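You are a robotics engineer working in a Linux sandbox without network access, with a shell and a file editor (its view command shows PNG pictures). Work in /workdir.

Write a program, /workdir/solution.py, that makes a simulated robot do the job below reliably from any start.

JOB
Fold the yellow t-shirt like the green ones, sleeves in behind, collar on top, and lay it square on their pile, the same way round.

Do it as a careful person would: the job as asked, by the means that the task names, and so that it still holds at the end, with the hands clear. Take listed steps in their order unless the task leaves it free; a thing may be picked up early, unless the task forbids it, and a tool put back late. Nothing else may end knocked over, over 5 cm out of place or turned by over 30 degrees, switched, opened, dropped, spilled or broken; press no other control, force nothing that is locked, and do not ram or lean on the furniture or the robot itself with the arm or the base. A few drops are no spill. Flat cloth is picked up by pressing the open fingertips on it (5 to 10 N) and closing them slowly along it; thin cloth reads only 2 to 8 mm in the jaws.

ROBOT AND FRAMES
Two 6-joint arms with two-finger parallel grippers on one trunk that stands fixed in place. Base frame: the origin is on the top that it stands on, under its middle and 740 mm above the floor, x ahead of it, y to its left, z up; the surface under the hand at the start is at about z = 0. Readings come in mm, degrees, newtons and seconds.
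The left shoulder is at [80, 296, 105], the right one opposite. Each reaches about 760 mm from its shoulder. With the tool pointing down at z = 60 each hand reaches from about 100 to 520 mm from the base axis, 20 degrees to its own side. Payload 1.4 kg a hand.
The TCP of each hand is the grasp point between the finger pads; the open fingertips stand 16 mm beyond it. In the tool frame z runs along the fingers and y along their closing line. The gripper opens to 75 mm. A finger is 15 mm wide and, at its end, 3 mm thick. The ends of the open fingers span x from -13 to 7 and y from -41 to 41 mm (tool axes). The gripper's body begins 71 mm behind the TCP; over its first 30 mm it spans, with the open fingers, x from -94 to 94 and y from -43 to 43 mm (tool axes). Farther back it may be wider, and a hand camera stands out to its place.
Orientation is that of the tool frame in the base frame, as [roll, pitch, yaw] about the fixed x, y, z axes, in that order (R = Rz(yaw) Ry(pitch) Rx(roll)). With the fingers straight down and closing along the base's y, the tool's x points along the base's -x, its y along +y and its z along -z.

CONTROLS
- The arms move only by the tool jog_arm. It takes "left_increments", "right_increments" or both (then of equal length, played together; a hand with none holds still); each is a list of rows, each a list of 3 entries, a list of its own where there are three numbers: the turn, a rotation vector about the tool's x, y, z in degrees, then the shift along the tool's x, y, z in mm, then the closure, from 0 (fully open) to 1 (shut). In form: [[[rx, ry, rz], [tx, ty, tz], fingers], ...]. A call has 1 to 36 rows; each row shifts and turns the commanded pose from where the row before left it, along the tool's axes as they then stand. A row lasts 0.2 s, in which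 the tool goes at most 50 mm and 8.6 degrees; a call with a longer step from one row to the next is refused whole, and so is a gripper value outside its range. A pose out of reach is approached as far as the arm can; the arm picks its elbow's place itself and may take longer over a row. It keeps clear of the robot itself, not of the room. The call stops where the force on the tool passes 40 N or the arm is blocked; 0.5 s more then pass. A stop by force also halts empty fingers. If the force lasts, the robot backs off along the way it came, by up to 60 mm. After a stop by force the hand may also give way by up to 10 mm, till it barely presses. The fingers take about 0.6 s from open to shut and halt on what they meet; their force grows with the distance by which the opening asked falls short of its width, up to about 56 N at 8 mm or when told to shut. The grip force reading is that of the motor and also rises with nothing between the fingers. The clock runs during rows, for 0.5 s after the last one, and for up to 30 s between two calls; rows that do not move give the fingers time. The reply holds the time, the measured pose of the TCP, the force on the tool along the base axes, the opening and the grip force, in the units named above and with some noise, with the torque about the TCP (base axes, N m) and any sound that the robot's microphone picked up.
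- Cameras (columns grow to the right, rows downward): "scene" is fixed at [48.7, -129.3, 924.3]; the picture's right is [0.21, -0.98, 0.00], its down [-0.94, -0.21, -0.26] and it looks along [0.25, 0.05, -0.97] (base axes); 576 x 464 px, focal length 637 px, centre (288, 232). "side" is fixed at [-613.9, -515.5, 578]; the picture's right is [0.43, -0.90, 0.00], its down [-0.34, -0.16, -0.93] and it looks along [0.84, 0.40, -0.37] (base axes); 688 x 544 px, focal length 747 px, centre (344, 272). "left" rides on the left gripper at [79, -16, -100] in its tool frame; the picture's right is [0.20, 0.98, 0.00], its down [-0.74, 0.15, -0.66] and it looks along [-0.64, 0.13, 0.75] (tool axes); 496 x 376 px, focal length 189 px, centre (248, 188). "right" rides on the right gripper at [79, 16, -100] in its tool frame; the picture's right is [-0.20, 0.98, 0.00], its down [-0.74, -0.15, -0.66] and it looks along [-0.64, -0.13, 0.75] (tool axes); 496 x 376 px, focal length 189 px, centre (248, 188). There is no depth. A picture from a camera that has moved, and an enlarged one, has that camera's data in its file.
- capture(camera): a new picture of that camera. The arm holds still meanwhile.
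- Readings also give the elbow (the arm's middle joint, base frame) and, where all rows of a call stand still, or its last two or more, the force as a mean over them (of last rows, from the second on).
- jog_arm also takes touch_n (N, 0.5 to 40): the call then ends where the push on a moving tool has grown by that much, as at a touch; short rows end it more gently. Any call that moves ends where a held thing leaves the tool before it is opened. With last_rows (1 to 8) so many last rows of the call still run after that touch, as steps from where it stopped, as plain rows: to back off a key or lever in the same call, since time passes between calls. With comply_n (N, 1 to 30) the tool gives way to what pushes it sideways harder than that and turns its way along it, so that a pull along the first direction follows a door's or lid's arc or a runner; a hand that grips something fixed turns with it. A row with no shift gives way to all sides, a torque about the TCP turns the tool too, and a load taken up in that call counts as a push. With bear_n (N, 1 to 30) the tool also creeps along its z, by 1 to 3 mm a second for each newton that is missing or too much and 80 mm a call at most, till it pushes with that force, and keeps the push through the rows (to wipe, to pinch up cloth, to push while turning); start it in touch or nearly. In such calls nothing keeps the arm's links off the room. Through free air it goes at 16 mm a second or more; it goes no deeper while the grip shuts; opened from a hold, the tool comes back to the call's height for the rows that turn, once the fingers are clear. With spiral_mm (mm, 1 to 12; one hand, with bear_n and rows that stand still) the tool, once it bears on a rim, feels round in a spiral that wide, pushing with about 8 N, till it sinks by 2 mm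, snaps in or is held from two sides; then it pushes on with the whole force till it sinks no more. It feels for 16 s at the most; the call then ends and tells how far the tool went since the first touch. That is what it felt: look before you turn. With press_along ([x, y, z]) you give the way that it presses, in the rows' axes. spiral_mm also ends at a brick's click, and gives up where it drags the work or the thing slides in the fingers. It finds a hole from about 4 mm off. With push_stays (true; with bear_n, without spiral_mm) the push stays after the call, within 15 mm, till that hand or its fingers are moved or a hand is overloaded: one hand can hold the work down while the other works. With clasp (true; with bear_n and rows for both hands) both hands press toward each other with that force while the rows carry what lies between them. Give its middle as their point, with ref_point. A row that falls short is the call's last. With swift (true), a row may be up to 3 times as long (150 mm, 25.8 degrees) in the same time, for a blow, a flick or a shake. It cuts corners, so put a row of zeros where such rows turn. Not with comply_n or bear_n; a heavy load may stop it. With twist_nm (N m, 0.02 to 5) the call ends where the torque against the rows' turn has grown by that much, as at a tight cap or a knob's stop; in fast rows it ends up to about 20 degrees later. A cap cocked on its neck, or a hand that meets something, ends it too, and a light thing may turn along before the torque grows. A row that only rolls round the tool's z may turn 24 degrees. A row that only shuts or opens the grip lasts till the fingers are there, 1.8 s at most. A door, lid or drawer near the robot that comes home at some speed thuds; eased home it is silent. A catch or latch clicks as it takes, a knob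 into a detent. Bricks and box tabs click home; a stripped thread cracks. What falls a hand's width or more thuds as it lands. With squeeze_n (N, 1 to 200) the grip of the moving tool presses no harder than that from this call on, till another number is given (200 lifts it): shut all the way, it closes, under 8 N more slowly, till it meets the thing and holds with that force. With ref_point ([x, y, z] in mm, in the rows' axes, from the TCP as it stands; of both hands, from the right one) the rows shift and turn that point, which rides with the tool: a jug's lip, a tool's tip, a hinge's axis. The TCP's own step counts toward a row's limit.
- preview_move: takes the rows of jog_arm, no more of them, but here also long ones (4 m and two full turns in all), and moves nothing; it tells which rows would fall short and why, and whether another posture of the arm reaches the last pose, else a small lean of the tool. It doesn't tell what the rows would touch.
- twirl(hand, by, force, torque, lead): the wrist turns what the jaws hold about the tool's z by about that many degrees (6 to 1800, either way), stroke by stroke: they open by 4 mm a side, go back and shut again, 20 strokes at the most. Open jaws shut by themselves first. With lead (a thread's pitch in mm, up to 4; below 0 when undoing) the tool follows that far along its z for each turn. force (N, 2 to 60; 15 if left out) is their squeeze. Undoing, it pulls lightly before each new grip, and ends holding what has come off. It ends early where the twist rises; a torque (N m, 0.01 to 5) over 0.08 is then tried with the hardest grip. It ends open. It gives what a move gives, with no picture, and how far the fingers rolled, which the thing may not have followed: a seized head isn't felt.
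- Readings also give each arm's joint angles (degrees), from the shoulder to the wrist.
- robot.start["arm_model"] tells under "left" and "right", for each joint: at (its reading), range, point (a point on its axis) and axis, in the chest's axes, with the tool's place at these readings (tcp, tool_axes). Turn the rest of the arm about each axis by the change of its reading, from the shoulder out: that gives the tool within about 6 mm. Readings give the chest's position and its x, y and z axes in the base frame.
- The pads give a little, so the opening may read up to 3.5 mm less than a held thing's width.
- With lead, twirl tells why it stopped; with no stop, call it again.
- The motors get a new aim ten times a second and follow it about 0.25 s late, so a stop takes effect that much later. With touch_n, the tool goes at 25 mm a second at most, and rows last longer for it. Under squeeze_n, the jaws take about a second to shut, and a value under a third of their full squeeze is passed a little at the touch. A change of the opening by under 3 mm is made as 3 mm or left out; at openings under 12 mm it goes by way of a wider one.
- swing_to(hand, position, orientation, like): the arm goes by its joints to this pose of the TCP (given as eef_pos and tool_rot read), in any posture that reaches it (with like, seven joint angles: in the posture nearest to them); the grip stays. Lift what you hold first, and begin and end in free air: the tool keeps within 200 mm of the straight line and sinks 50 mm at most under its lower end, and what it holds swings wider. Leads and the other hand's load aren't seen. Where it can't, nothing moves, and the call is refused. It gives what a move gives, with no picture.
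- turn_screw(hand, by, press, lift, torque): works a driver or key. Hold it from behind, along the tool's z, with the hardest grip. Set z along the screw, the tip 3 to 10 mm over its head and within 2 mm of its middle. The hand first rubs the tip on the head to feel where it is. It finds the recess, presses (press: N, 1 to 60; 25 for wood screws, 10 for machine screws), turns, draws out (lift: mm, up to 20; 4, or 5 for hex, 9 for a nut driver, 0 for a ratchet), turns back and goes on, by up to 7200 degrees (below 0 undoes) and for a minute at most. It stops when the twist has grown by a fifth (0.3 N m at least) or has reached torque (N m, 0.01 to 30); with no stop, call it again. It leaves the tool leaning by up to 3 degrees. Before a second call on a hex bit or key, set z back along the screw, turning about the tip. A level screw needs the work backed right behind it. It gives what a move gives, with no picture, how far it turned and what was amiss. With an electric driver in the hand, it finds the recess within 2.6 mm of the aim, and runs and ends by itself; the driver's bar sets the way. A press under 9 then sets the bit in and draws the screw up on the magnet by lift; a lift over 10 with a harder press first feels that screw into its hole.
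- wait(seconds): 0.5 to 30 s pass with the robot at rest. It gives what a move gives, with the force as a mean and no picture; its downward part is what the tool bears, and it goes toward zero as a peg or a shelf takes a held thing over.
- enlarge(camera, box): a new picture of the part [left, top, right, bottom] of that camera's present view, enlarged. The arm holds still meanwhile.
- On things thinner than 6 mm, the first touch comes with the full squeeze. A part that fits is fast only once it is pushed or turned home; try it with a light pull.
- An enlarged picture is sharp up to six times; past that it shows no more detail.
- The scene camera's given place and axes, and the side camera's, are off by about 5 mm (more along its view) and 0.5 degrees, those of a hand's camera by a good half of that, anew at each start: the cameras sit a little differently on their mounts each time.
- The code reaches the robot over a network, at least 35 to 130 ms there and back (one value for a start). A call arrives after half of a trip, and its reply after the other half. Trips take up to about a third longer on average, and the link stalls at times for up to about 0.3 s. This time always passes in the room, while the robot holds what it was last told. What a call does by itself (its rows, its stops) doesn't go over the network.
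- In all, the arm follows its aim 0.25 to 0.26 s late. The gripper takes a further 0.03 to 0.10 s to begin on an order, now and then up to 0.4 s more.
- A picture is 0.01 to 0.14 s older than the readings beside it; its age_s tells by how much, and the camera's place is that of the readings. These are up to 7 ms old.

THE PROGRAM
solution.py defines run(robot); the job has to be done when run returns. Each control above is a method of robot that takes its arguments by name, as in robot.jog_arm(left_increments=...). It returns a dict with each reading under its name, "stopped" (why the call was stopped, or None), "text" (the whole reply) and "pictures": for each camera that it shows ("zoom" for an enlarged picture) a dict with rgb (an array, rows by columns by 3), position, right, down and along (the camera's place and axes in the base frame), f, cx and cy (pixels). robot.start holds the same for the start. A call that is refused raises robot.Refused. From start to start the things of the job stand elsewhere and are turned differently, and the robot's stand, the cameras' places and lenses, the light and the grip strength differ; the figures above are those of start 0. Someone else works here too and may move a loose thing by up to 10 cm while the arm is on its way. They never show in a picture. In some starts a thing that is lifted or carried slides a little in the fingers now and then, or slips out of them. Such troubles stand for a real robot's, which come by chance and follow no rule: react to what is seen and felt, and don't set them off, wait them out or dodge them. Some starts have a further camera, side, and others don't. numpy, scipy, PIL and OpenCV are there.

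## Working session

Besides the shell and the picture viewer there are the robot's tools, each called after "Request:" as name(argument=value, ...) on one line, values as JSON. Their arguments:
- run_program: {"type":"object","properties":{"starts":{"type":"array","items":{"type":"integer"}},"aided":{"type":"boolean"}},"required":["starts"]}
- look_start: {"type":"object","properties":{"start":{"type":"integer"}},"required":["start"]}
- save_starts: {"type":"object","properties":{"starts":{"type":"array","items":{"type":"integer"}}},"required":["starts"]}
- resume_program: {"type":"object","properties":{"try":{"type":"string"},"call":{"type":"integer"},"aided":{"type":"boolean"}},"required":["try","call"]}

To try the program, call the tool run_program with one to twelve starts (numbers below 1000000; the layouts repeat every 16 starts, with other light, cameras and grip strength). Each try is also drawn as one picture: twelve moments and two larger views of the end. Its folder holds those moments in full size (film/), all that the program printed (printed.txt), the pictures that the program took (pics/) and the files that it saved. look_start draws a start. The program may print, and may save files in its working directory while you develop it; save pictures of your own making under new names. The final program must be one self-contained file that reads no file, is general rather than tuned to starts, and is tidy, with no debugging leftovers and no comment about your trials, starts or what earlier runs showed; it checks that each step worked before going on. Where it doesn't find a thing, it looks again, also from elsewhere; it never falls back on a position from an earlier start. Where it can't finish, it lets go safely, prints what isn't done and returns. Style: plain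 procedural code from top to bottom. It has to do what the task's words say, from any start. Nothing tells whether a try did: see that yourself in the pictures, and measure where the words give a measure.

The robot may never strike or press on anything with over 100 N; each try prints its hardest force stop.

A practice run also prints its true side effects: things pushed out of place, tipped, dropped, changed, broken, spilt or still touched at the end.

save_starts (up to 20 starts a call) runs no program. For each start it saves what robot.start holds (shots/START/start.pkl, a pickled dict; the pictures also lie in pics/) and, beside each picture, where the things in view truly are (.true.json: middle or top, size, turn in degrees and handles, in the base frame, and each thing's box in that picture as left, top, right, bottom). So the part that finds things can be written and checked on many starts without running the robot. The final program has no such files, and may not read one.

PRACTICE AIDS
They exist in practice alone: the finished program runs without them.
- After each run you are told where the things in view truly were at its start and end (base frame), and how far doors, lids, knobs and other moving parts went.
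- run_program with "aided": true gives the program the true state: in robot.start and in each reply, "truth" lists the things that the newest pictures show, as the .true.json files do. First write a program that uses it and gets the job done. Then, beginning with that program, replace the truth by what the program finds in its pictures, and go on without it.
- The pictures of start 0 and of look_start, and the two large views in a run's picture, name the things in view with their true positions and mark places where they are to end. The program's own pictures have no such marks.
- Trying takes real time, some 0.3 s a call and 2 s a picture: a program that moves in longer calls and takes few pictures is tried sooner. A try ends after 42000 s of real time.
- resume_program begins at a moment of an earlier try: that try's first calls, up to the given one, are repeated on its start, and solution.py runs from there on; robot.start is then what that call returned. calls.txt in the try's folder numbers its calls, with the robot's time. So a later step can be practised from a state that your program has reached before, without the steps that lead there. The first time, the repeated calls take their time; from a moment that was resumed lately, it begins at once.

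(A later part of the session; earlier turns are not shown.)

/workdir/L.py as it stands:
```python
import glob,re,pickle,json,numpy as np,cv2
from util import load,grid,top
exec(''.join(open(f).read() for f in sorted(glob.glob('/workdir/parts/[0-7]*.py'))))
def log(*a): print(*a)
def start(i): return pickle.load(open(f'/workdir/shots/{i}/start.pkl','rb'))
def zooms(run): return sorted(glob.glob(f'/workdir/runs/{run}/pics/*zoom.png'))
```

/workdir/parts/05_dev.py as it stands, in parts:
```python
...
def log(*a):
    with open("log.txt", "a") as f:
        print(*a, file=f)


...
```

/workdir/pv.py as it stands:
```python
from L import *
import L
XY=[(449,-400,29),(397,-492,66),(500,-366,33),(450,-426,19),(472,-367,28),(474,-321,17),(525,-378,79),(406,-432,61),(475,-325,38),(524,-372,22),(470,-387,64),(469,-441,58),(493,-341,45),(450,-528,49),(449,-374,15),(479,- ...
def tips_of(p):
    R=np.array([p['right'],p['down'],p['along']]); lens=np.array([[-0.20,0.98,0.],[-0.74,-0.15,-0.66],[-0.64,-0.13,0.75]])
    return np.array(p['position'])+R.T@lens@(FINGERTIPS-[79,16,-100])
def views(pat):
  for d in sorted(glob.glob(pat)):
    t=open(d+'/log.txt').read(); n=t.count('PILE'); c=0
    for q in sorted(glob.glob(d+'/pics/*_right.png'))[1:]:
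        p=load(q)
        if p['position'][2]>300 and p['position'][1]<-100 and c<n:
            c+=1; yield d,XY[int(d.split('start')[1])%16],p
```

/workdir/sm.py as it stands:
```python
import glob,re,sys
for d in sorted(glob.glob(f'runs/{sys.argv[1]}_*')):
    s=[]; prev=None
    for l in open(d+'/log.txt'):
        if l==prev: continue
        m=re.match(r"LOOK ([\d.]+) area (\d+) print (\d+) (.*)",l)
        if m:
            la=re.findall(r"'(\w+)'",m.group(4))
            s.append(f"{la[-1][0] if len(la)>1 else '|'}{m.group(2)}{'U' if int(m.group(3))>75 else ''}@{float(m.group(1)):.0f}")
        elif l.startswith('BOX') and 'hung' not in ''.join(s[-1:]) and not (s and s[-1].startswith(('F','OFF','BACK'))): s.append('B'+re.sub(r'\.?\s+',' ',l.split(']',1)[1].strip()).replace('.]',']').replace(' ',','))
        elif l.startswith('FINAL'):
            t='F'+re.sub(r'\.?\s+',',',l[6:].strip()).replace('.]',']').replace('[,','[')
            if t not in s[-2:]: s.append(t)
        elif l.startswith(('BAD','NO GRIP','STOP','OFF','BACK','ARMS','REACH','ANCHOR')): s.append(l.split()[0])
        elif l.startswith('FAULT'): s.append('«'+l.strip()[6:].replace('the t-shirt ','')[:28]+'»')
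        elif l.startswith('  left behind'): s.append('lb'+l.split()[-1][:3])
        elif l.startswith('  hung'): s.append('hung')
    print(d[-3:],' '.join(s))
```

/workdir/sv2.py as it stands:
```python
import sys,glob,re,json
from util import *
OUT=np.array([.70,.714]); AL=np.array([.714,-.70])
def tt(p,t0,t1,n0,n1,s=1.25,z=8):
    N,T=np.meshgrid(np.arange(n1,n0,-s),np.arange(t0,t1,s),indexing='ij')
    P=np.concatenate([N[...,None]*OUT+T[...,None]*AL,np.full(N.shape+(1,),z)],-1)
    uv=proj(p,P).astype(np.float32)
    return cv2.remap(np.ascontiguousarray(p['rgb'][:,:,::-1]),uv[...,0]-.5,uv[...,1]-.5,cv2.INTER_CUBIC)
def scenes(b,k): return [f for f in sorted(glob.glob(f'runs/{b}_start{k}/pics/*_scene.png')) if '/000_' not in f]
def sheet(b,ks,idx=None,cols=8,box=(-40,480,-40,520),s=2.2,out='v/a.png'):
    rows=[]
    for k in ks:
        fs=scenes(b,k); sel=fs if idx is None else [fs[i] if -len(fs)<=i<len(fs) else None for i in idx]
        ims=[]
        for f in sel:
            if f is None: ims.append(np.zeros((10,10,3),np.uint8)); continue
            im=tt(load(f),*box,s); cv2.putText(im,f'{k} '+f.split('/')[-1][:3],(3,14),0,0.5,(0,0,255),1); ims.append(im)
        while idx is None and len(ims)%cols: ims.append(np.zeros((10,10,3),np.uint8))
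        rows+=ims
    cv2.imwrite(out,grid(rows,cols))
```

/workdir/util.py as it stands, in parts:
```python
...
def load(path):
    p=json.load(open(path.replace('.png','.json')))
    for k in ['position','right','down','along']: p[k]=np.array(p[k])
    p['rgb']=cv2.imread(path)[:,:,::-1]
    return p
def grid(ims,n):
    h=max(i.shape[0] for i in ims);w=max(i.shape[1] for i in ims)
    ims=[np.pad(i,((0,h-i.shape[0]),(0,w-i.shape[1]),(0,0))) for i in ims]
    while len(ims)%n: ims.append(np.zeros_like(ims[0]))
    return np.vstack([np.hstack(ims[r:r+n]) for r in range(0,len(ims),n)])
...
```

View /workdir/v/a.png

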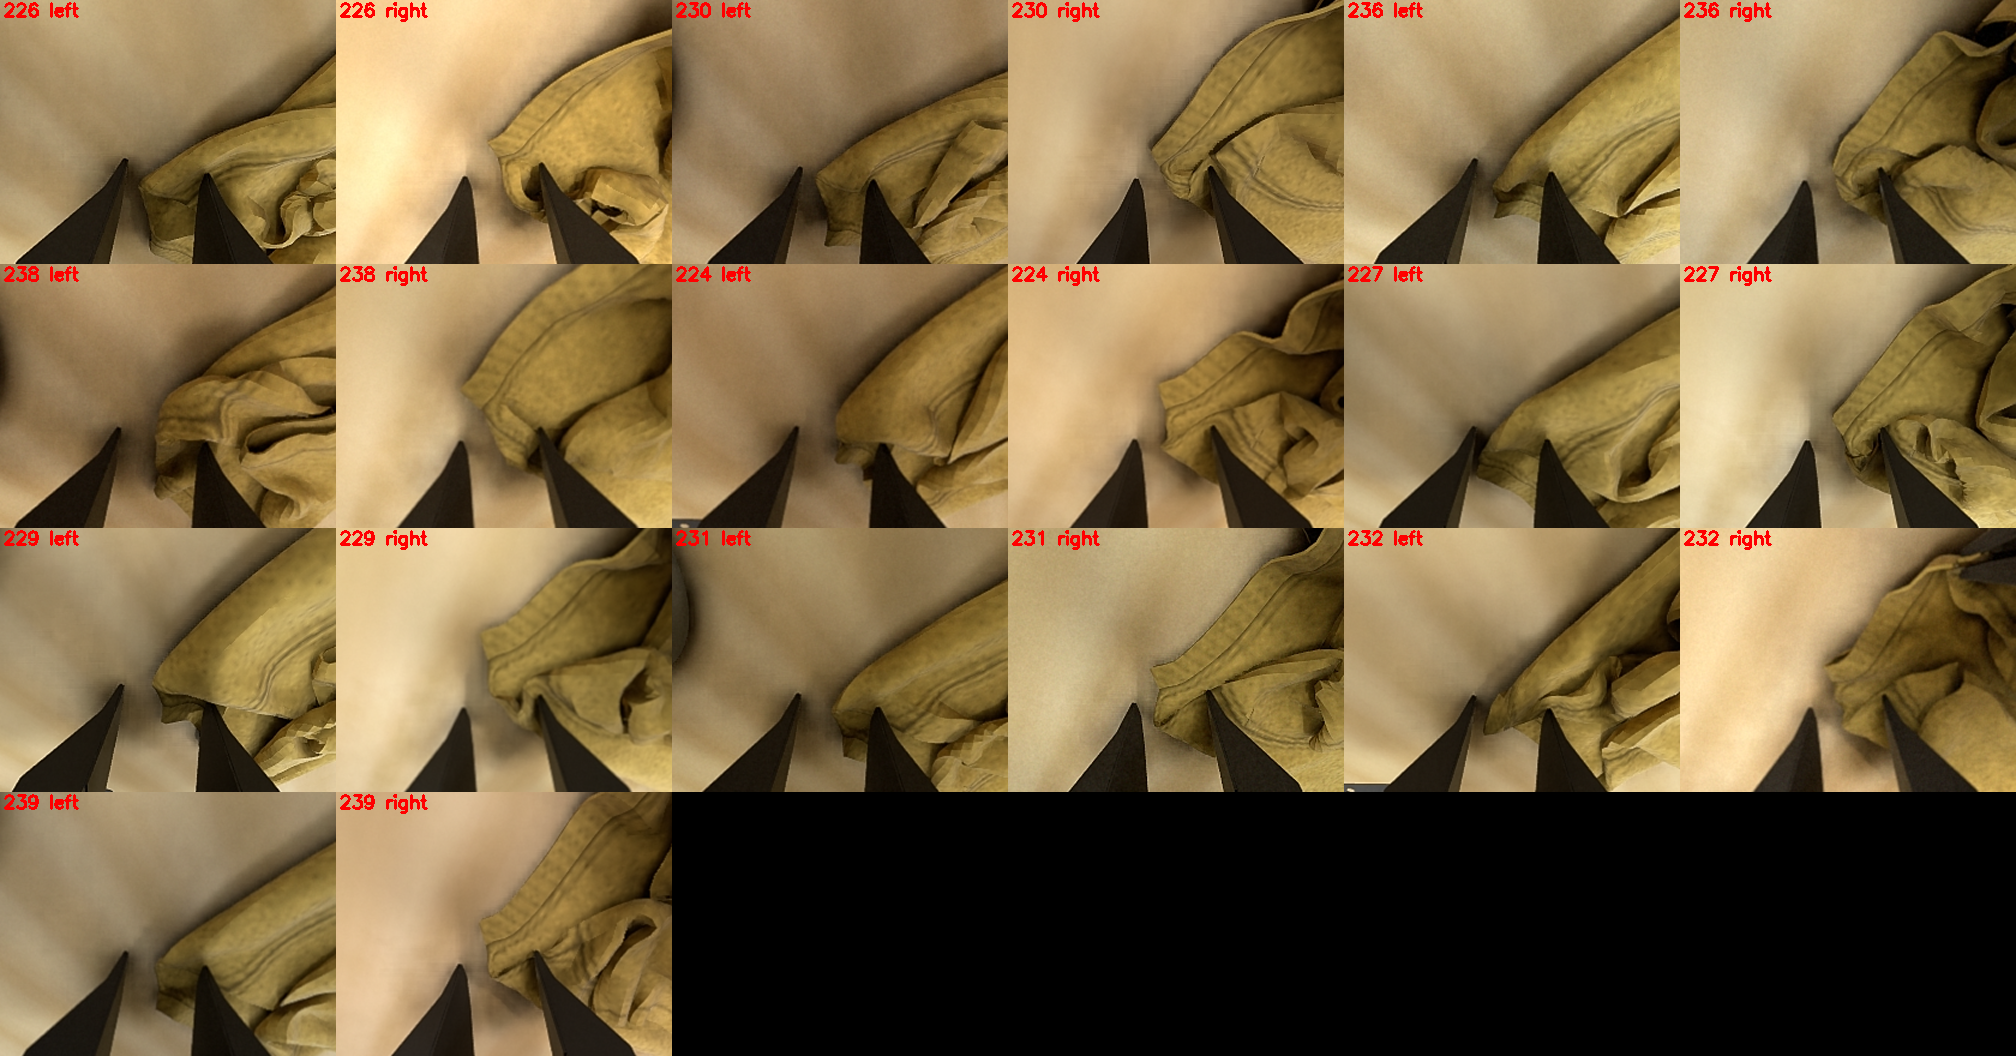

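```bash
cd /workdir; cat > st.py <<'E'
import glob,sys
for d in sorted(glob.glob(f'runs/{sys.argv[1]}_*')):
    S=[]
    for l in open(d+'/log.txt'):
        if l.startswith('STRIP'): S.append(l.split(' ',2)[2].strip().replace(', ',' '))
        if l.startswith('  lifted'): done=S[-2:]; n=len(S)//2-1; S=[]; pend=True
        if l.startswith('BOX') and 'pend' in dir() and pend: print(d[5:].replace('start',''),n,l.split(']',1)[1].strip()); print('   ',done[0]); print('    ',done[1]); pend=False
E
python st.py 050; python st.py 049
```

```text
050_224 2 50 [220. 180.] 0.99 10 27
    -1.0 [82 84 85 85 85 85 86 85 85 84 82 83 81 82 82 83 82 80 80 79] 4.0
     1.0 [75 80 83 85 87 88 88 90 89 89 88 87 86 84 84 83 84 83 82 81] 8.0
050_226 3 42 [228. 221.] 0.94 11 33
    -1.0 [82 84 84 84 85 86 86 86 86 86 85 85 84 81 78 83 86 90 93] 14.0
     1.0 [82 79 86 86 88 88 88 90 89 89 89 89 87 92 96 96 80 80 77] 17.0
050_227 2 39 [222. 174.] 0.99 11 25
    -1.0 [81 84 84 83 84 83 83 84 83 83 84 85 83 83 82 82 83 82 81] 4.0
     1.0 [71 75 77 78 79 79 78 79 80 83 82 83 81 82 85 83 84 81 77] 5.0
050_229 2 53 [222. 179.] 0.97 12 25
    -1.0 [83 86 87 87 89 89 89 88 88 87 84 83 81 79 80 78 79 76 76] 6.0
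     1.0 [86 89 90 91 90 89 89 89 87 89 87 88 88 86 86 86 85 85 84] 7.0
050_230 2 39 [225. 197.] 0.98 9 26
    -1.0 [86 85 82 83 85 86 87 87 87 88 87 87 85 84 88 92 95 96 97] 18.0
     1.0 [80 82 82 84 84 85 85 86 86 86 87 87 86 84 84 85 84 84 80] 6.0
050_231 2 41 [220. 178.] 0.99 6 25
    -1.0 [78 81 82 81 83 82 83 83 84 83 82 83 82 82 83 84 84 83 83 82] 5.0
     1.0 [90 88 87 86 84 82 80 77 75 77 78 79 79 80 83 82 83 85 85 84] 6.0
050_232 2 41 [215. 166.] 0.98 16 31
    -1.0 [83 83 84 84 84 83 83 82 81 80 77 76 72 71 70 66 64 59 59] 1.0
     1.0 [85 79 85 86 84 81 79 79 76 76 80 81 86 88 92 96 83 82 82] 16.0
050_236 2 38 [227. 205.] 0.93 16 42
    -1.0 [87 88 87 87 88 87 88 87 87 87 86 86 81 80 80 79 79 77 75] 5.0
     1.0 [76 80 83 86 87 89 90 91 91 91 90 88 87 87 85 85 85 84 82] 9.0
050_238 2 40 [238. 194.] 0.96 9 35
    -1.0 [76 82 83 84 85 86 86 86 88 88 87 87 86 87 88 89 89 92 89] 13.0
     1.0 [82 80 78 76 76 79 80 80 78 78 77 78 78 79 80 81 84 86 86] 8.0
050_239 2 43 [221. 185.] 0.99 10 25
    -1.0 [87 88 88 89 90 89 89 88 88 87 87 86 85 83 84 84 85 84 83 83] 6.0
     1.0 [76 77 78 80 81 82 83 83 83 84 84 82 82 83 85 83 83 80 78 75] 5.0
049_176 3 40 [230. 197.] 0.97 12
    -1.0 [84 88 89 90 93 94 95 95 96 94 93 92 91 90 89 90 87 84 82] 9.0
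     1.0 [86 89 89 90 91 92 92 91 91 91 91 90 90 88 88 87 87 83 75] 5.0
049_178 4 38 [230. 214.] 0.97 14
    -1.0 [86 88 90 91 94 94 94 95 94 95 94 94 91 89 89 86 86 82 76] 8.0
     1.0 [102 106 99 90 80 73 71 73 81 83 88 90 94 95 97 98 96 96 99] 17.0
049_179 2 40 [217. 199.] 0.98 11
    -1.0 [90 93 94 94 94 96 95 97 98 98 96 95 93 93 93 93 93 93 93] 11.0
     1.0 [88 86 82 82 84 83 84 84 84 85 85 85 86 85 87 85 85 84 81] 3.0
049_180 3 47 [228. 208.] 0.96 12
    -1.0 [92 92 93 94 90 88 86 84 82 76 79 79 81 85 84 78 76 73 68] 4.0
     1.0 [90 92 94 93 93 90 90 89 87 86 84 83 84 88 98 98 73 69 74] 18.0
049_181 3 48 [218. 194.] 0.98 7
    -1.0 [89 92 92 93 94 92 93 90 90 90 89 89 87 84 84 81 80 80 82 82] 4.0
     1.0 [90 92 93 95 96 96 96 97 97 96 96 96 96 96 96 94 92 92 91 89] 12.0
049_182 2 41 [216. 200.] 0.99 10
    -1.0 [80 85 87 88 89 89 90 91 90 90 88 86 84 84 85 84 85 85 82] 3.0
     1.0 [79 83 91 93 95 95 96 95 95 94 93 92 90 89 88 90 87 86 85] 8.0
049_183 2 41 [221. 190.] 0.99 11
    -1.0 [88 90 90 91 92 91 91 90 91 90 89 89 89 88 89 89 88 86 86] 5.0
     1.0 [92 91 91 90 91 90 91 90 89 89 88 87 88 87 86 87 87 86 85] 4.0
049_184 2 41 [223. 180.] 0.98 15
    -1.0 [86 87 86 86 84 83 82 79 79 79 76 77 74 73 73 71 72 62 51] -3.0
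     1.0 [82 85 87 88 90 90 90 90 91 91 89 90 88 89 87 87 88 89 87] 7.0
049_185 2 43 [210. 189.] 0.98 9
    -1.0 [96 95 93 93 92 90 89 89 88 88 85 83 80 78 76 75 73 70 66] 4.0
     1.0 [90 93 87 90 93 93 92 92 90 89 89 88 88 86 85 86 85 84 84] 5.0
049_188 2 51 [216. 177.] 0.97 10
    -1.0 [87 91 91 91 92 91 91 90 89 89 88 87 85 85 84 83 81 80 77] 4.0
     1.0 [78 81 80 83 84 83 84 84 85 85 84 84 85 84 83 85 86 84 84] 5.0
049_190 4 48 [234. 219.] 0.95 13
    -1.0 [91 92 93 93 94 94 94 94 94 92 92 90 89 87 84 84 85 86 88 89] 7.0
     1.0 [89 92 95 96 99 100 101 101 103 105 103 103 102 101 100 97 94 90 86 84] 18.0
049_191 2 37 [227. 195.] 0.98 11
    -1.0 [82 83 86 89 91 92 94 92 93 94 92 90 89 87 90 90 93 89 89 85] 9.0
     1.0 [90 91 93 93 95 92 93 92 91 90 89 90 89 88 90 89 91 92 90 89] 9.0
```

```bash
cd /workdir; for k in 226 230 238 232 236 231; do echo $k; grep -h "past\|STRIP" runs/050_start$k/log.txt | cut -c1-150 | sed 's/, / /g'; done
```

```text
226
STRIP 77.1 -1.0 [158 156 154 154 154 155 155 156 155 155 153 152 153 170 175 186 185 180 161] 111.0
STRIP 77.1 1.0 [153 151 153 154 155 156 156 157 156 154 151 148 154 167 165 163 161 158 146] 88.0
  past 86.5 [3 3 1 2 3 6 11 15 19 20 19 19 16 20 21 23 26 27] [ 6. 36.]
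  past 88.2 [3 3 3 4 5 6 7 9 10 10 11 11 7 6 4 9 13 15] [ 7. 17.]
  past 89.7 [2 3 1 1 1 2 1 1 1 0 1 1 -1 -3 -6 1 5 8] [3. 0.]
STRIP 94.4 -1.0 [85 87 85 86 85 86 87 86 85 84 85 83 82 79 77 80 85 89 92] 14.0
STRIP 94.4 1.0 [154 153 153 153 155 156 155 156 156 155 151 149 154 169 165 163 161 158 146] 88.0
  past 107.1 [-4 -4 -1 1 3 1 3 3 6 7 6 6 17 21 29 21 2 2] [ 0. 29.]
  past 108.6 [-2 -2 1 3 5 3 5 5 6 7 8 6 2 4 10 7 -1 -2] [4. 4.]
STRIP 118.6 -1.0 [82 84 84 84 85 86 86 86 86 86 85 85 82 81 78 83 87 89 93] 14.0
STRIP 118.6 1.0 [82 79 85 86 88 88 88 90 89 89 89 89 87 90 96 101 88 80 77] 21.0
  past 126.4 [-7 -3 1 3 5 5 5 5 7 7 8 9 7 10 6 -5 -2 -2] [-4.]
  past 127.8 [-7 -3 1 3 5 5 5 7 7 7 8 9 7 11 7 -3 0 1] [1.]
STRIP 136.7 -1.0 [82 84 84 84 85 86 86 86 86 86 85 85 84 81 78 83 86 90 93] 14.0
STRIP 136.7 1.0 [82 79 86 86 88 88 88 90 89 89 89 89 87 92 96 96 80 80 77] 17.0
230
STRIP 62.8 -1.0 [153 156 156 156 158 156 158 158 158 158 158 158 179 192 188 185 179 172 168] 111.0
STRIP 62.8 1.0 [154 157 157 155 156 158 158 158 158 158 158 159 165 176 208 211 198 184 166] 133.0
  past 75.6 [12 15 15 14 16 16 17 17 18 18 17 18 17 16 16 17 17 19] [26. 31.]
  past 77.2 [-3 -3 -3 -3 -1 1 3 3 4 4 5 4 1 -1 0 1 3 4] [-5.  3.]
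STRIP 82.5 -1.0 [83 83 82 82 85 85 87 88 89 89 87 88 86 84 84 84 85 86 84] 7.0
STRIP 82.5 1.0 [153 156 155 155 157 158 158 158 157 157 159 159 165 177 208 212 199 185 167] 133.0
  past 96.5 [4 6 6 5 6 8 9 12 11 12 11 11 10 10 11 12 11 12] [11. 20.]
  past 98.1 [5 6 7 7 7 8 10 9 10 10 9 8 9 9 9 9 10 11] [12. 17.]
  past 99.7 [-5 -3 -2 -1 1 2 2 3 4 5 4 5 4 4 3 4 4 4] [-3.  7.]
STRIP 105.4 -1.0 [86 85 82 83 85 86 87 87 87 88 87 87 85 84 88 92 95 96 97] 18.0
STRIP 105.4 1.0 [80 82 82 84 84 85 85 86 86 86 87 87 86 84 84 85 84 84 80] 6.0
238
STRIP 61.1 -1.0 [159 158 156 156 157 156 156 157 157 156 157 157 158 189 197 195 194 194 172] 118.0
STRIP 61.1 1.0 [154 155 156 155 156 157 157 158 157 157 156 156 193 197 204 209 215 209 161] 138.0
  past 71.1 [3 6 5 7 8 10 9 10 12 13 12 13 13 16 17 18 23 29] [12. 30.]
  past 72.5 [0 2 3 5 4 5 5 6 6 6 5 6 6 7 8 9 12 12] [ 6. 15.]
  past 73.8 [-7 -3 -1 0 0 0 1 0 0 -1 -2 -2 -4 -1 -2 1 4 0] [-2. -1.]
STRIP 78.4 -1.0 [80 83 85 86 87 86 85 85 84 84 83 82 80 79 82 82 83 81 83] 4.0
STRIP 78.4 1.0 [153 155 155 156 157 156 157 157 158 157 158 158 193 199 206 209 217 213 162] 138.0
  past 91.7 [9 9 9 12 12 14 14 11 10 10 11 13 13 14 16 16 17 22] [21. 30.]
  past 93.1 [-7 -7 -7 -7 -5 -7 -3 -2 -2 -2 -2 1 1 2 4 5 8 9] [-8. 11.]
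  past 94.4 [-9 -9 -9 -10 -7 -6 -6 -7 -7 -6 -7 -5 -4 -3 -2 0 2 5] [-8.  0.]
STRIP 100.4 -1.0 [76 82 83 84 85 86 86 86 88 88 87 87 86 87 88 89 89 92 89] 13.0
STRIP 100.4 1.0 [82 80 78 76 76 79 80 80 78 78 77 78 78 79 80 81 84 86 86] 8.0
232
STRIP 69.7 -1.0 [159 158 156 157 156 156 155 155 155 156 155 155 168 175 180 189 190 188 159] 112.0
STRIP 69.7 1.0 [157 156 154 153 156 159 158 157 158 155 153 151 170 169 168 166 165 165 157] 89.0
  past 79.6 [1 1 2 1 1 1 0 -3 -5 -5 -7 -12 -14 -14 -16 -17 -17 -20] [ 2. -8.]
  past 80.8 [1 2 2 1 1 1 0 -3 -3 -3 -6 -10 -13 -14 -14 -16 -17 -20] [ 2. -8.]
STRIP 85.9 -1.0 [86 86 86 84 85 83 83 80 79 79 76 73 69 68 66 64 64 59 60] 2.0
STRIP 85.9 1.0 [156 155 154 154 156 158 158 158 157 156 154 151 172 170 169 168 167 166 157] 91.0
  past 101.8 [99 -5 -4 -5 -5 -5 -6 -6 -4 1 6 16 16 19 24 32 11 11] [-8. 35.]
  past 103.4 [99 99 99 99 -4 -5 -5 -5 -6 -9 -6 -3 0 4 10 17 3 3] [-8. 10.]
  past 104.7 [99 99 99 99 0 -3 -4 -4 -6 -10 -11 -8 -2 -2 1 8 -2 -2] [-3. -3.]
STRIP 109.9 -1.0 [83 83 84 84 84 83 83 82 81 80 77 76 72 71 70 66 64 59 59] 1.0
STRIP 109.9 1.0 [85 79 85 86 84 81 79 79 76 76 80 81 86 88 92 96 83 82 82] 16.0
236
STRIP 55.2 -1.0 [153 153 152 153 153 154 154 155 154 154 154 156 199 198 194 191 187 182 169] 119.0
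STRIP 55.2 1.0 [147 149 152 153 154 156 154 155 155 154 154 152 150 157 166 166 161 155 151] 88.0
  past 65.2 [1 4 3 4 5 5 6 6 6 7 7 6 4 3 5 6 8 9] [ 6. 11.]
  past 66.6 [1 4 3 4 3 4 5 6 6 6 5 4 2 2 3 3 4 5] [6. 6.]
STRIP 71.9 -1.0 [84 86 86 87 87 88 88 87 88 88 87 86 83 83 84 83 83 82 83] 6.0
STRIP 71.9 1.0 [147 149 153 155 155 157 155 155 154 154 153 151 150 158 166 165 162 156 149] 87.0
  past 91.5 [16 19 21 20 22 20 21 21 20 19 19 18 17 16 16 17 17 17] [36. 30.]
  past 93.3 [-9 -5 0 2 5 5 7 7 8 8 8 7 6 5 5 6 7 6] [ 3. 10.]
  past 94.6 [-12 -7 -3 -1 1 1 1 2 2 2 3 1 2 1 1 0 3 3] [-3.  2.]
STRIP 99.9 -1.0 [87 88 87 87 88 87 88 87 87 87 86 86 81 80 80 79 79 77 75] 5.0
STRIP 99.9 1.0 [76 80 83 86 87 89 90 91 91 91 90 88 87 87 85 85 85 84 82] 9.0
231
STRIP 65.6 -1.0 [160 151 157 158 160 160 160 160 160 160 158 158 158 182 181 185 188 188 168 143] 114.0
STRIP 65.6 1.0 [157 157 157 158 158 158 158 160 158 160 160 160 161 205 215 211 200 191 177 146] 135.0
  past 77.6 [-2 4 5 6 8 7 9 9 11 12 12 13 12 12 14 14 16 15] [ 9. 25.]
  past 79.1 [-2 3 2 4 4 4 6 7 7 7 6 7 6 6 7 7 8 8] [ 6. 12.]
  past 80.4 [-5 -3 -4 -3 -2 -3 -1 0 0 1 1 1 0 1 3 3 5 4] [-6.  5.]
STRIP 85.2 -1.0 [80 82 82 82 82 82 84 82 84 84 82 84 82 83 83 84 84 84 83 83] 5.0
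STRIP 85.2 1.0 [159 157 157 158 158 158 158 160 160 160 161 161 162 206 216 210 202 193 175 143] 136.0
  past 100.9 [12 11 8 9 9 7 5 4 3 4 6 8 8 8 9 10 13 14] [15. 19.]
  past 102.4 [1 0 1 0 0 -2 -2 -3 -2 -3 -1 0 1 2 3 4 5 7] [0. 8.]
  past 103.8 [0 -2 -2 -2 -3 -4 -6 -8 -8 -5 -4 -3 -3 -1 0 1 4 5] [-4.  3.]
STRIP 109.8 -1.0 [78 81 82 81 83 82 83 83 84 83 82 83 82 82 83 84 84 83 83 82] 5.0
STRIP 109.8 1.0 [90 88 87 86 84 82 80 77 75 77 78 79 79 80 83 82 83 85 85 84] 6.0
```

```bash
cd /workdir; python sm.py '04[4-9]' | grep -o "^...\|h1[0-9]*@[0-9]* h1[0-9]*@[0-9]*" | grep -B1 "^h" | head -40; cat lk.py
```

```text
134
h122@94 h124@114
--
145
h127@55 h137@76
146
h122@424 h120@444
--
148
h122@104 h131@123
h107@354 h107@374
--
150
h107@375 h135@395
--
155
h122@282 h124@302
157
h126@424 h125@444
--
164
h123@158 h125@178
--
168
h124@184 h141@204
# lk.py BATCH COLS starts: all scene pictures of the spreading phases
from L import *
from sv2 import tt
import sys,os,re
cols=int(sys.argv[2]); size=min(2000//cols,340); ims=[]
for k in sys.argv[3:]:
    k,*lim=k.split(':'); d=f'runs/{sys.argv[1]}_start{k}'
    T=[float(l.split()[1]) for l in open(d+'/calls.txt') if 'capture' in l or 'enlarge' in l]
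    P=list(zip(T,[f for f in sorted(glob.glob(d+'/pics/*.png')) if '/000_' not in f]))
    L=open(d+'/log.txt').read().split('\n'); spans=[]; t0=0; tags={}
    for l in L:
        if l.startswith('LOOK'):
            t=float(l.split()[1]); tags[round(t)]=re.findall(r"'(\w+)'",l)[-1][0]
            if t0 is None: t0=t
        if l.startswith('STRIP') and t0 is not None: spans.append((t0-1,float(l.split()[1])+0.5)); t0=None
    if t0 is not None: spans.append((t0-1,1e9))
    while len(ims)%cols: ims.append(np.zeros((size,size,3),np.uint8))
    for t,f in P:
        if f.endswith('scene.png') and any(a<=t<=b for a,b in spans) and (not lim or float(lim[0])<=t<=float(lim[1])):
            im=tt(load(f),-100,600,-130,570,700/size)[:size,:size].copy()
            cv2.putText(im,f"{k} {os.path.basename(f)[:3]} {t:.0f}{tags.get(round(t),'')}",(3,16),0,0.5,(0,0,255),2); ims.append(im)
cv2.imwrite('v/a.png',grid(ims,cols))
```

```bash
cd /workdir; cat > hh.py <<'E'
# hh.py BATCHGLOB: consecutive hem lays
from pk import *
ims=[]
for d in sorted(glob.glob(f'runs/{sys.argv[1]}_*')):
    if not os.path.exists(d+'/pics'): continue
    T=[float(l.split()[1]) for l in open(d+'/calls.txt') if 'capture' in l or 'enlarge' in l]
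    P=list(zip(T,[f for f in sorted(glob.glob(d+'/pics/*.png')) if '/000_' not in f]))
    if len(P)<5: continue
    prev=None
    for l in open(d+'/log.txt'):
        if l.startswith('LOOK'):
            t=float(l.split()[1])
            if "'hem', 'hem']" in l:
                for u in (prev,t):
                    im=tt(load(min((abs(a-u),f) for a,f in P if f.endswith('scene.png'))[1]),-60,500,-50,510,560/240)[:240,:240].copy()
                    cv2.putText(im,f"{d[5:8]} {d[-3:]} {u:.0f}",(3,16),0,0.5,(0,0,255),2); ims.append(im)
            prev=t
cv2.imwrite('v/a.png',grid(ims,8))
E
python hh.py '0[45][04-9]'
```

```text
(no output)
```

View /workdir/v/a.png

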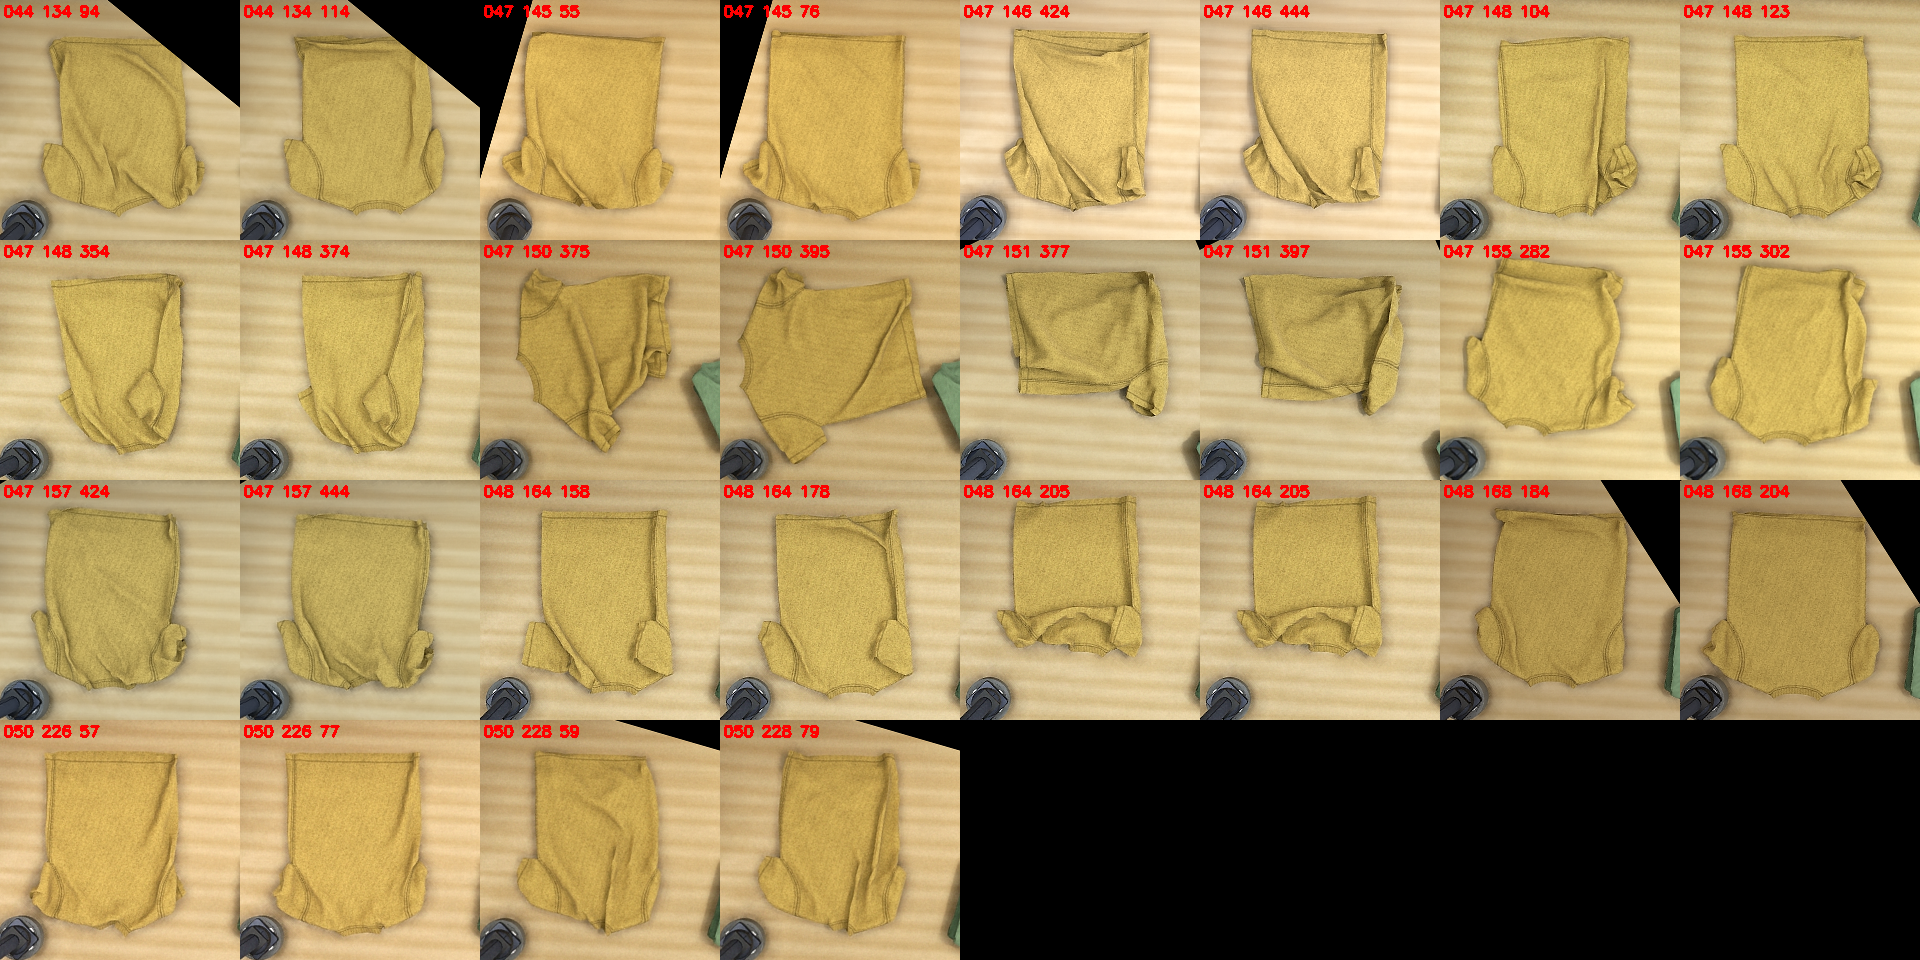

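```bash
cd /workdir; python - <<'E'
import glob,re
for d in sorted(glob.glob('runs/04[0-7]_*')):
    s=[]; prev=None; n=0
    try: L=list(open(d+'/log.txt'))
    except: continue
    for l in L:
        m=re.match(r"LOOK ([\d.]+) area (\d+) print (\d+) (.*)",l)
        if m:
            la=re.findall(r"'(\w+)'",m.group(4))
            s.append(f"{la[-1][0] if len(la)>1 else '|'}{m.group(2)}{'U' if int(m.group(3))>75 else ''}"+(f"@{float(m.group(1)):.0f}" if len(la)==1 else ''))
        elif l.startswith('  drawn'): s.append('('+l.split()[-1]+')')
        elif l.startswith('  THICK'): s.append('T')
        elif l.startswith('STRIP') and not s[-1].startswith('FOLD'): s.append('FOLD@'+l.split()[1][:-2])
        elif l.startswith('BAD'): s.append('BAD'); n+=1
        elif l.startswith('FAULT'): s.append('OK' if 'None' in l else 'FAULT'); n+=1
    if len(s)>9: print(d[5:].replace('start',''),' '.join(s))
E
```

```text
044_129 |30@3 d77 T e69 T e94U h88U (434) d65 e96 h138U T s98U T e77 T (380) (446)
044_131 |31@3 T d67 e69 T e69 T (369) T (396) T (431) d61U T e51 (400) (432) d54 (439) T d107
044_132 |31@2 T d108 h136 FOLD@59 FAULT |57@203 (403) (435) d65 T e113U T e84U
044_134 |30@3 d103 h130 e119 h122 h124 T e110 e112U e94 h117 (424) d111 h121U s96U T
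044_136 |31@3 d78 e82U e50U d50U (409) T (323) (407) d49 (425) d80U e93 h132 FOLD@257
047_134 |30@3 T d102 h135 FOLD@60 FAULT |46@237 (363) (413) d54 (417) d53 T (437) d96U T e101 h132 FOLD@398 OK
047_144 |30@2 d101 h135 FOLD@54 OK |36@184 (344) (445) d95U T e114U h138U T t95 T e102 h132 FOLD@354 OK
047_145 |31@3 d110 h127 h137 FOLD@75 FAULT |44@276 (367) T (413) d58 T (376) (442) d77U e91 h137 FOLD@417 OK
047_146 |30@3 d100 h141 FOLD@52 OK |47@213 (370) (437) d64 e73 e102U e84 (420) d84 T e94 h127U t106 h122 h120 T e112 h129 FOLD@495 BAD |46U@565 T (288) (418) T
047_147 |30@2 T d99 h131 FOLD@59 OK |37@201 (332) (430) T d104 h129U T t104 T e112 h133 FOLD@337 FAULT |46@465 (383) T (376) T (409) d58 (436) T d92 T e118 h134 FOLD@619
047_148 |30@2 T d39 (438) T d62 h122 h131 FOLD@123 BAD |47U@204 T (339) (473) d89 T e105U h127U t105 h107 h107 T e82 (302) (471) d96 T e95 h131U T t97 T e119 h130 FOLD@573
047_149 |30@3 d98 h139 FOLD@55 OK |42@202 (366) T (406) T (442) T d100 h139U T t91 T e88 T e102 h108U T t37 T (334) T (448) T d100 T e109 h133U T t100 h128 T e122
047_150 |30@3 d103 h131 FOLD@53 FAULT |50U@206 (405) T (359) T (408) d64 e91U e115U T e98 h107 h135 e106 h135 FOLD@435
047_151 |31@2 d99 h138 FOLD@52 OK |47@252 (432) d48 (438) d70 e96U T e90 h102 h96 e126 h108U T t38 T (392) (390) T (398) d52 (429) T d84 e100
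047_154 |30@2 d97 h138 FOLD@55 OK |50@236 (387) (428) d57U (432) T d108 h137 FOLD@331 FAULT |37@493 (248) T (377) (427) d102 h138 FOLD@574
047_155 |30@2 d89 h135 FOLD@55 FAULT |43@204 (365) (469) d68 e89 h122 h124 T e113 h134 FOLD@350 OK
047_157 |30@3 T d100 h129 FOLD@69 OK |44@259 (420) d72U T e82 h95U T e78U h118U t126 h126 h125 T e104 h129 FOLD@492
```

```bash
cd /workdir; cat hg.py | head -30; grep -A30 "^BOX" runs/050_start230/log.txt | grep -v "^      \|^    -\|^    [0-9]" | tail -32 | cut -c1-230; python hg.py 050 230 231; cp v/a.png v/b.png;  python hg.py 049 182 183; python - <<'E'
import cv2,numpy as np
a,b=cv2.imread('/workdir/v/b.png'),cv2.imread('/workdir/v/a.png'); print(a.shape,b.shape); cv2.imwrite('/workdir/v/a.png',np.vstack([a,b]))
E
```

```text
# hg.py BATCH k[:n]...: pack, pinch views, raised, hung, laid
from pk import *
def rows(d):
    T=[float(l.split()[1]) for l in open(d+'/calls.txt') if 'capture' in l or 'enlarge' in l]
    P=list(zip(T,[f for f in sorted(glob.glob(d+'/pics/*.png')) if '/000_' not in f]))
    def at(t,cam,after=False):
        c=[(abs(a-t),f) for a,f in P if f.endswith(cam+'.png') and (not after or a>=t-0.05)]
        return min(c)[1] if c and min(c)[0]<3 else None
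    L=open(d+'/log.txt').read().split('\n'); out=[]; cur=None
    for l in L:
        if l.startswith('BOX'): box=float(l.split()[1])
        if l.startswith('PILE'): x=[float(v) for v in l.split('[')[1].split(']')[0].split()]
        if l.startswith('  holds left'): cur={'pack':at(box,'scene')}; out.append(cur)
        if cur is None: continue
        if l.startswith('  raised'): cur['raised']=at(float(l.split()[1]),'scene')
        for k in ('hung','laid'):
            if l.startswith('  '+k):
                t=float(l.split()[1])
                for c in ('zoom','right','left'): cur[k+c]=at(t,c,True)
        if l.startswith('BOX') and 'laidright' in cur and 'v' not in cur: cur['v']=(at(box,'right'),x)
    return out
if __name__=='__main__':
    keys=['pack','raised','hungzoom','hungleft','hungright','laidzoom','laidleft','laidright','v']; size=220; ims=[]
    if sys.argv[2].startswith('-'): keys=[keys[int(c)] for c in sys.argv.pop(2)[1:]]; size=min(2000//len(keys),400)
    for a in sys.argv[2:]:
        k,*n=a.split(':'); d=f'runs/{sys.argv[1]}_start{k}'
        for i,r in enumerate(rows(d)):
            if n and str(i) not in n: continue
            for key in keys:
                f=r.get(key)
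BOX 137.7 [337.  47.] 39 [225. 197.] 0.98 9 26
   truth [[[375,92,13],[387,70,8],[372,40,14],[330,92,9]],[434,98,2],0.3,40,[[310,-100,18],[470,34,11],[368,169,29],[203,43,15]]]
PILE 142.3 [ 536.3 -355.5   79.     2.9    0.5    7. ] 2.5 True
   truth [[[375,92,13],[387,70,8],[372,40,14],[330,92,9]],[434,98,2],0.3,40,[[310,-100,18],[470,34,11],[368,169,29],[203,43,15]]]
PILE 147.1 [ 514.1 -395.8   80.2   -1.5    3.7    6.4] 1.7 True
   truth [[[375,92,13],[387,70,8],[372,40,14],[330,92,9]],[434,98,2],0.3,40,[[310,-100,18],[470,34,11],[368,169,29],[203,43,15]]]
  corner [ 19. -28.]
   truth [[[375,92,13],[387,70,8],[372,40,14],[330,92,9]],[434,98,2],0.3,40,[[310,-100,18],[470,34,11],[368,169,29],[203,43,15]]]
  corner [ 0. -1.]
PILE 152.1 [ 545.2 -381.6   80.1    1.3   -2.4   -5.3] 1.9 True
STEP [-57. 117.]
  felt 156.2 r [621,-536,22,39,-9,42] e[-5,11,10] gap 54.0
  slid 125 of 130 front 16 lead -36 [ 560. -400.   23.]
   truth [[[375,92,13],[387,70,8],[372,40,14],[330,92,9]],[434,98,2],0.3,40,[[310,-100,18],[470,34,11],[368,169,29],[203,43,15]]]
   green [484.0, -262.0, 31.0] 77.0 0
   green [489.0, -276.0, 10.0] 76.0 0
PILE 170.1 [ 509.  -280.7   79.1   -1.1   -2.2   -8.8] 1.7 True
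   truth [[[375,92,13],[387,70,8],[372,40,14],[330,92,9]],[434,98,2],0.3,40,[[310,-100,18],[470,34,11],[368,169,29],[203,43,15]]]
  corner [ 4. 17.]
PILE 173.0 [ 493.5 -273.8   78.9   -0.3    0.2   -1.7] 1.9 True
  holds left [46. 78.] 38 97
--
BOX 208.6 [ 512. -289.] 71 [203. 207.] 0.88 9 77
FINAL [-11. -25.] -8 [203. 207.] [227. 212.] green 12 [23.  6.]
   truth [[[574,-344,28],[540,-272,43],[536,-289,51],[476,-279,43]],[527,-213,43],0.25,141,[[401,-321,51],[563,-381,47],[606,-267,55],[439,-155,55]]]
SIDEVIEW 27 107 [-79, -65, -51, -7, -1, 5, 11, 16, 22, 25, 27, 27, 24, 20, -5, 0, 0, -2, -89, -132, -151]
FAULT 211.3 the t-shirt is not folded to the size of the others
(440, 1980, 3) (440, 1980, 3)
```

View /workdir/v/a.png

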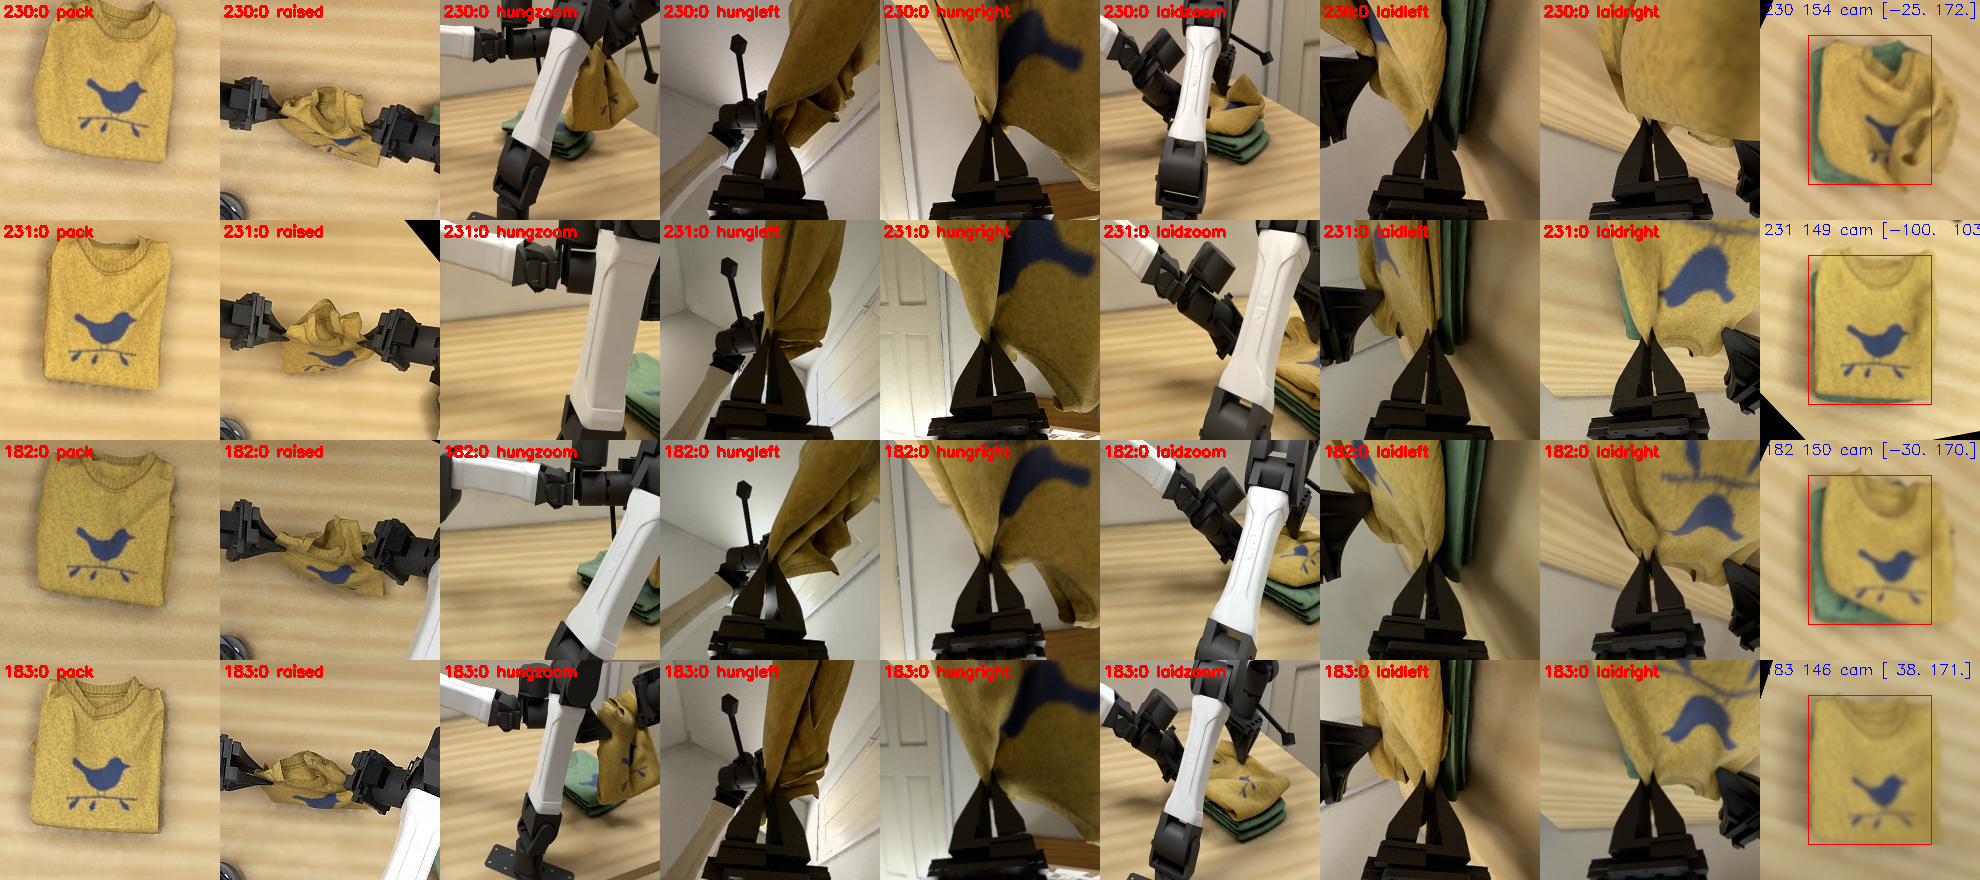

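```bash
cd /workdir; cat tp.py; grep -h "  pinch\|  hung\|  laid\|  raised" runs/050_start230/log.txt | tail -4; grep -h "  pinch\|  hung\|  laid\|  raised" runs/049_start182/log.txt | tail -4;  grep -h "  pinch\|  hung\|  laid\|  raised" runs/050_start231/log.txt | tail -4
```

```text
from L import *
from pv import XY
import sys,time
box={'middle':spot(213,240),'axis':OUT,'size':np.array([216.,186])}
ways=corner_ways(OUT,CORNER); held={}
for h,s in SIDE.items():
    c=spot(213-s*93,300); g=grips_for({h:(c-42*ways[h],heading(ways[h]),0.0)},4.0)[h]; g=within_reach(h,tipped(h,g,ways[h],18.))[0]; held[h]=changed(g,closure=1.0); aim[h]=held[h]
aim['left']=changed(aim['left'],z=22.,tilt=50.)
print({h:v.round().tolist() for h,v in held.items()}, arms_apart(aim['left'],aim['right']), slack('right',held['right']))
for a in sys.argv[1:]:
    k=int(a.rstrip('n')); x,y,hd=XY[k]; p={'middle':np.array([x,y],float),'axis':toward(hd)}
    if a.endswith('n'): p['middle']=p['middle']+step_nearer(p)
    r=laying_routes(held,box,p); q=plan_paths(r,200.)
    print(a,p['middle'].round(),round(left_reach(p['middle'],p['axis'])),[slack(h,np.array(r[h][1:])).round().astype(int).tolist() for h in SIDE],'path',[slack(h,q[h]).min().round(1) for h in SIDE],'arms',arms_apart(q['left'],q['right']).min().round(),len(q['left']),[round(reach('left',v)) for v in r['left'][5:]])
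    if arms_apart(q['left'],q['right']).min()<25 or len(q['left'])>45:
        for h in SIDE: print('    ',np.array(r[h])[:,3:6].round().astype(int).tolist())
  pinch 185.9 l [336,101,8,16,-7,-65] e[3,1,16] gap 5.1 r [398,27,9,14,17,-2] e[13,-3,21] gap 7.0
  raised 190.0 l [227,32,172,72,3,-5] e[-3,-6,-6] gap 4.6 r [312,-60,154,25,51,-59] e[4,0,-17] gap 4.1
  hung 193.8 l [400,-384,225,93,10,-8] e[4,3,13] gap 3.5 r [518,-410,204,35,51,-62] e[-2,2,0] gap 4.1
  laid 198.7 l [438,-214,63,50,33,-100] e[-1,1,-19] gap 3.5 r [557,-263,80,11,13,-84] e[-8,1,6] gap 4.1
  pinch 173.8 l [339,111,9,16,-7,-65] e[3,0,17] gap 4.8 r [390,33,11,14,17,-3] e[12,2,25] gap 7.5
  raised 177.6 l [228,33,183,72,7,-6] e[-3,-7,-2] gap 4.4 r [320,-55,154,26,51,-59] e[6,2,-11] gap 7.0
  hung 181.4 l [407,-379,229,93,5,-8] e[5,4,11] gap 4.4 r [530,-406,204,34,48,-63] e[2,4,5] gap 6.6
  laid 185.8 l [449,-202,62,49,30,-97] e[1,4,-19] gap 4.4 r [567,-263,81,12,14,-83] e[-6,4,6] gap 6.6
  pinch 182.4 l [332,114,5,17,-7,-66] e[5,0,15] gap 7.7 r [385,43,12,14,17,-1] e[12,-1,23] gap 6.7
  raised 186.4 l [223,41,177,72,7,-5] e[-3,-5,-6] gap 6.4 r [302,-42,154,27,51,-58] e[-1,3,-13] gap 4.5
  hung 190.2 l [270,-419,230,89,9,-7] e[1,3,10] gap 4.5 r [365,-477,199,34,51,-61] e[-6,8,-6] gap 4.5
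  laid 194.8 l [374,-272,71,55,21,-91] e[-1,-5,-11] gap 4.2 r [465,-354,73,-2,14,-80] e[2,5,3] gap 4.5
```

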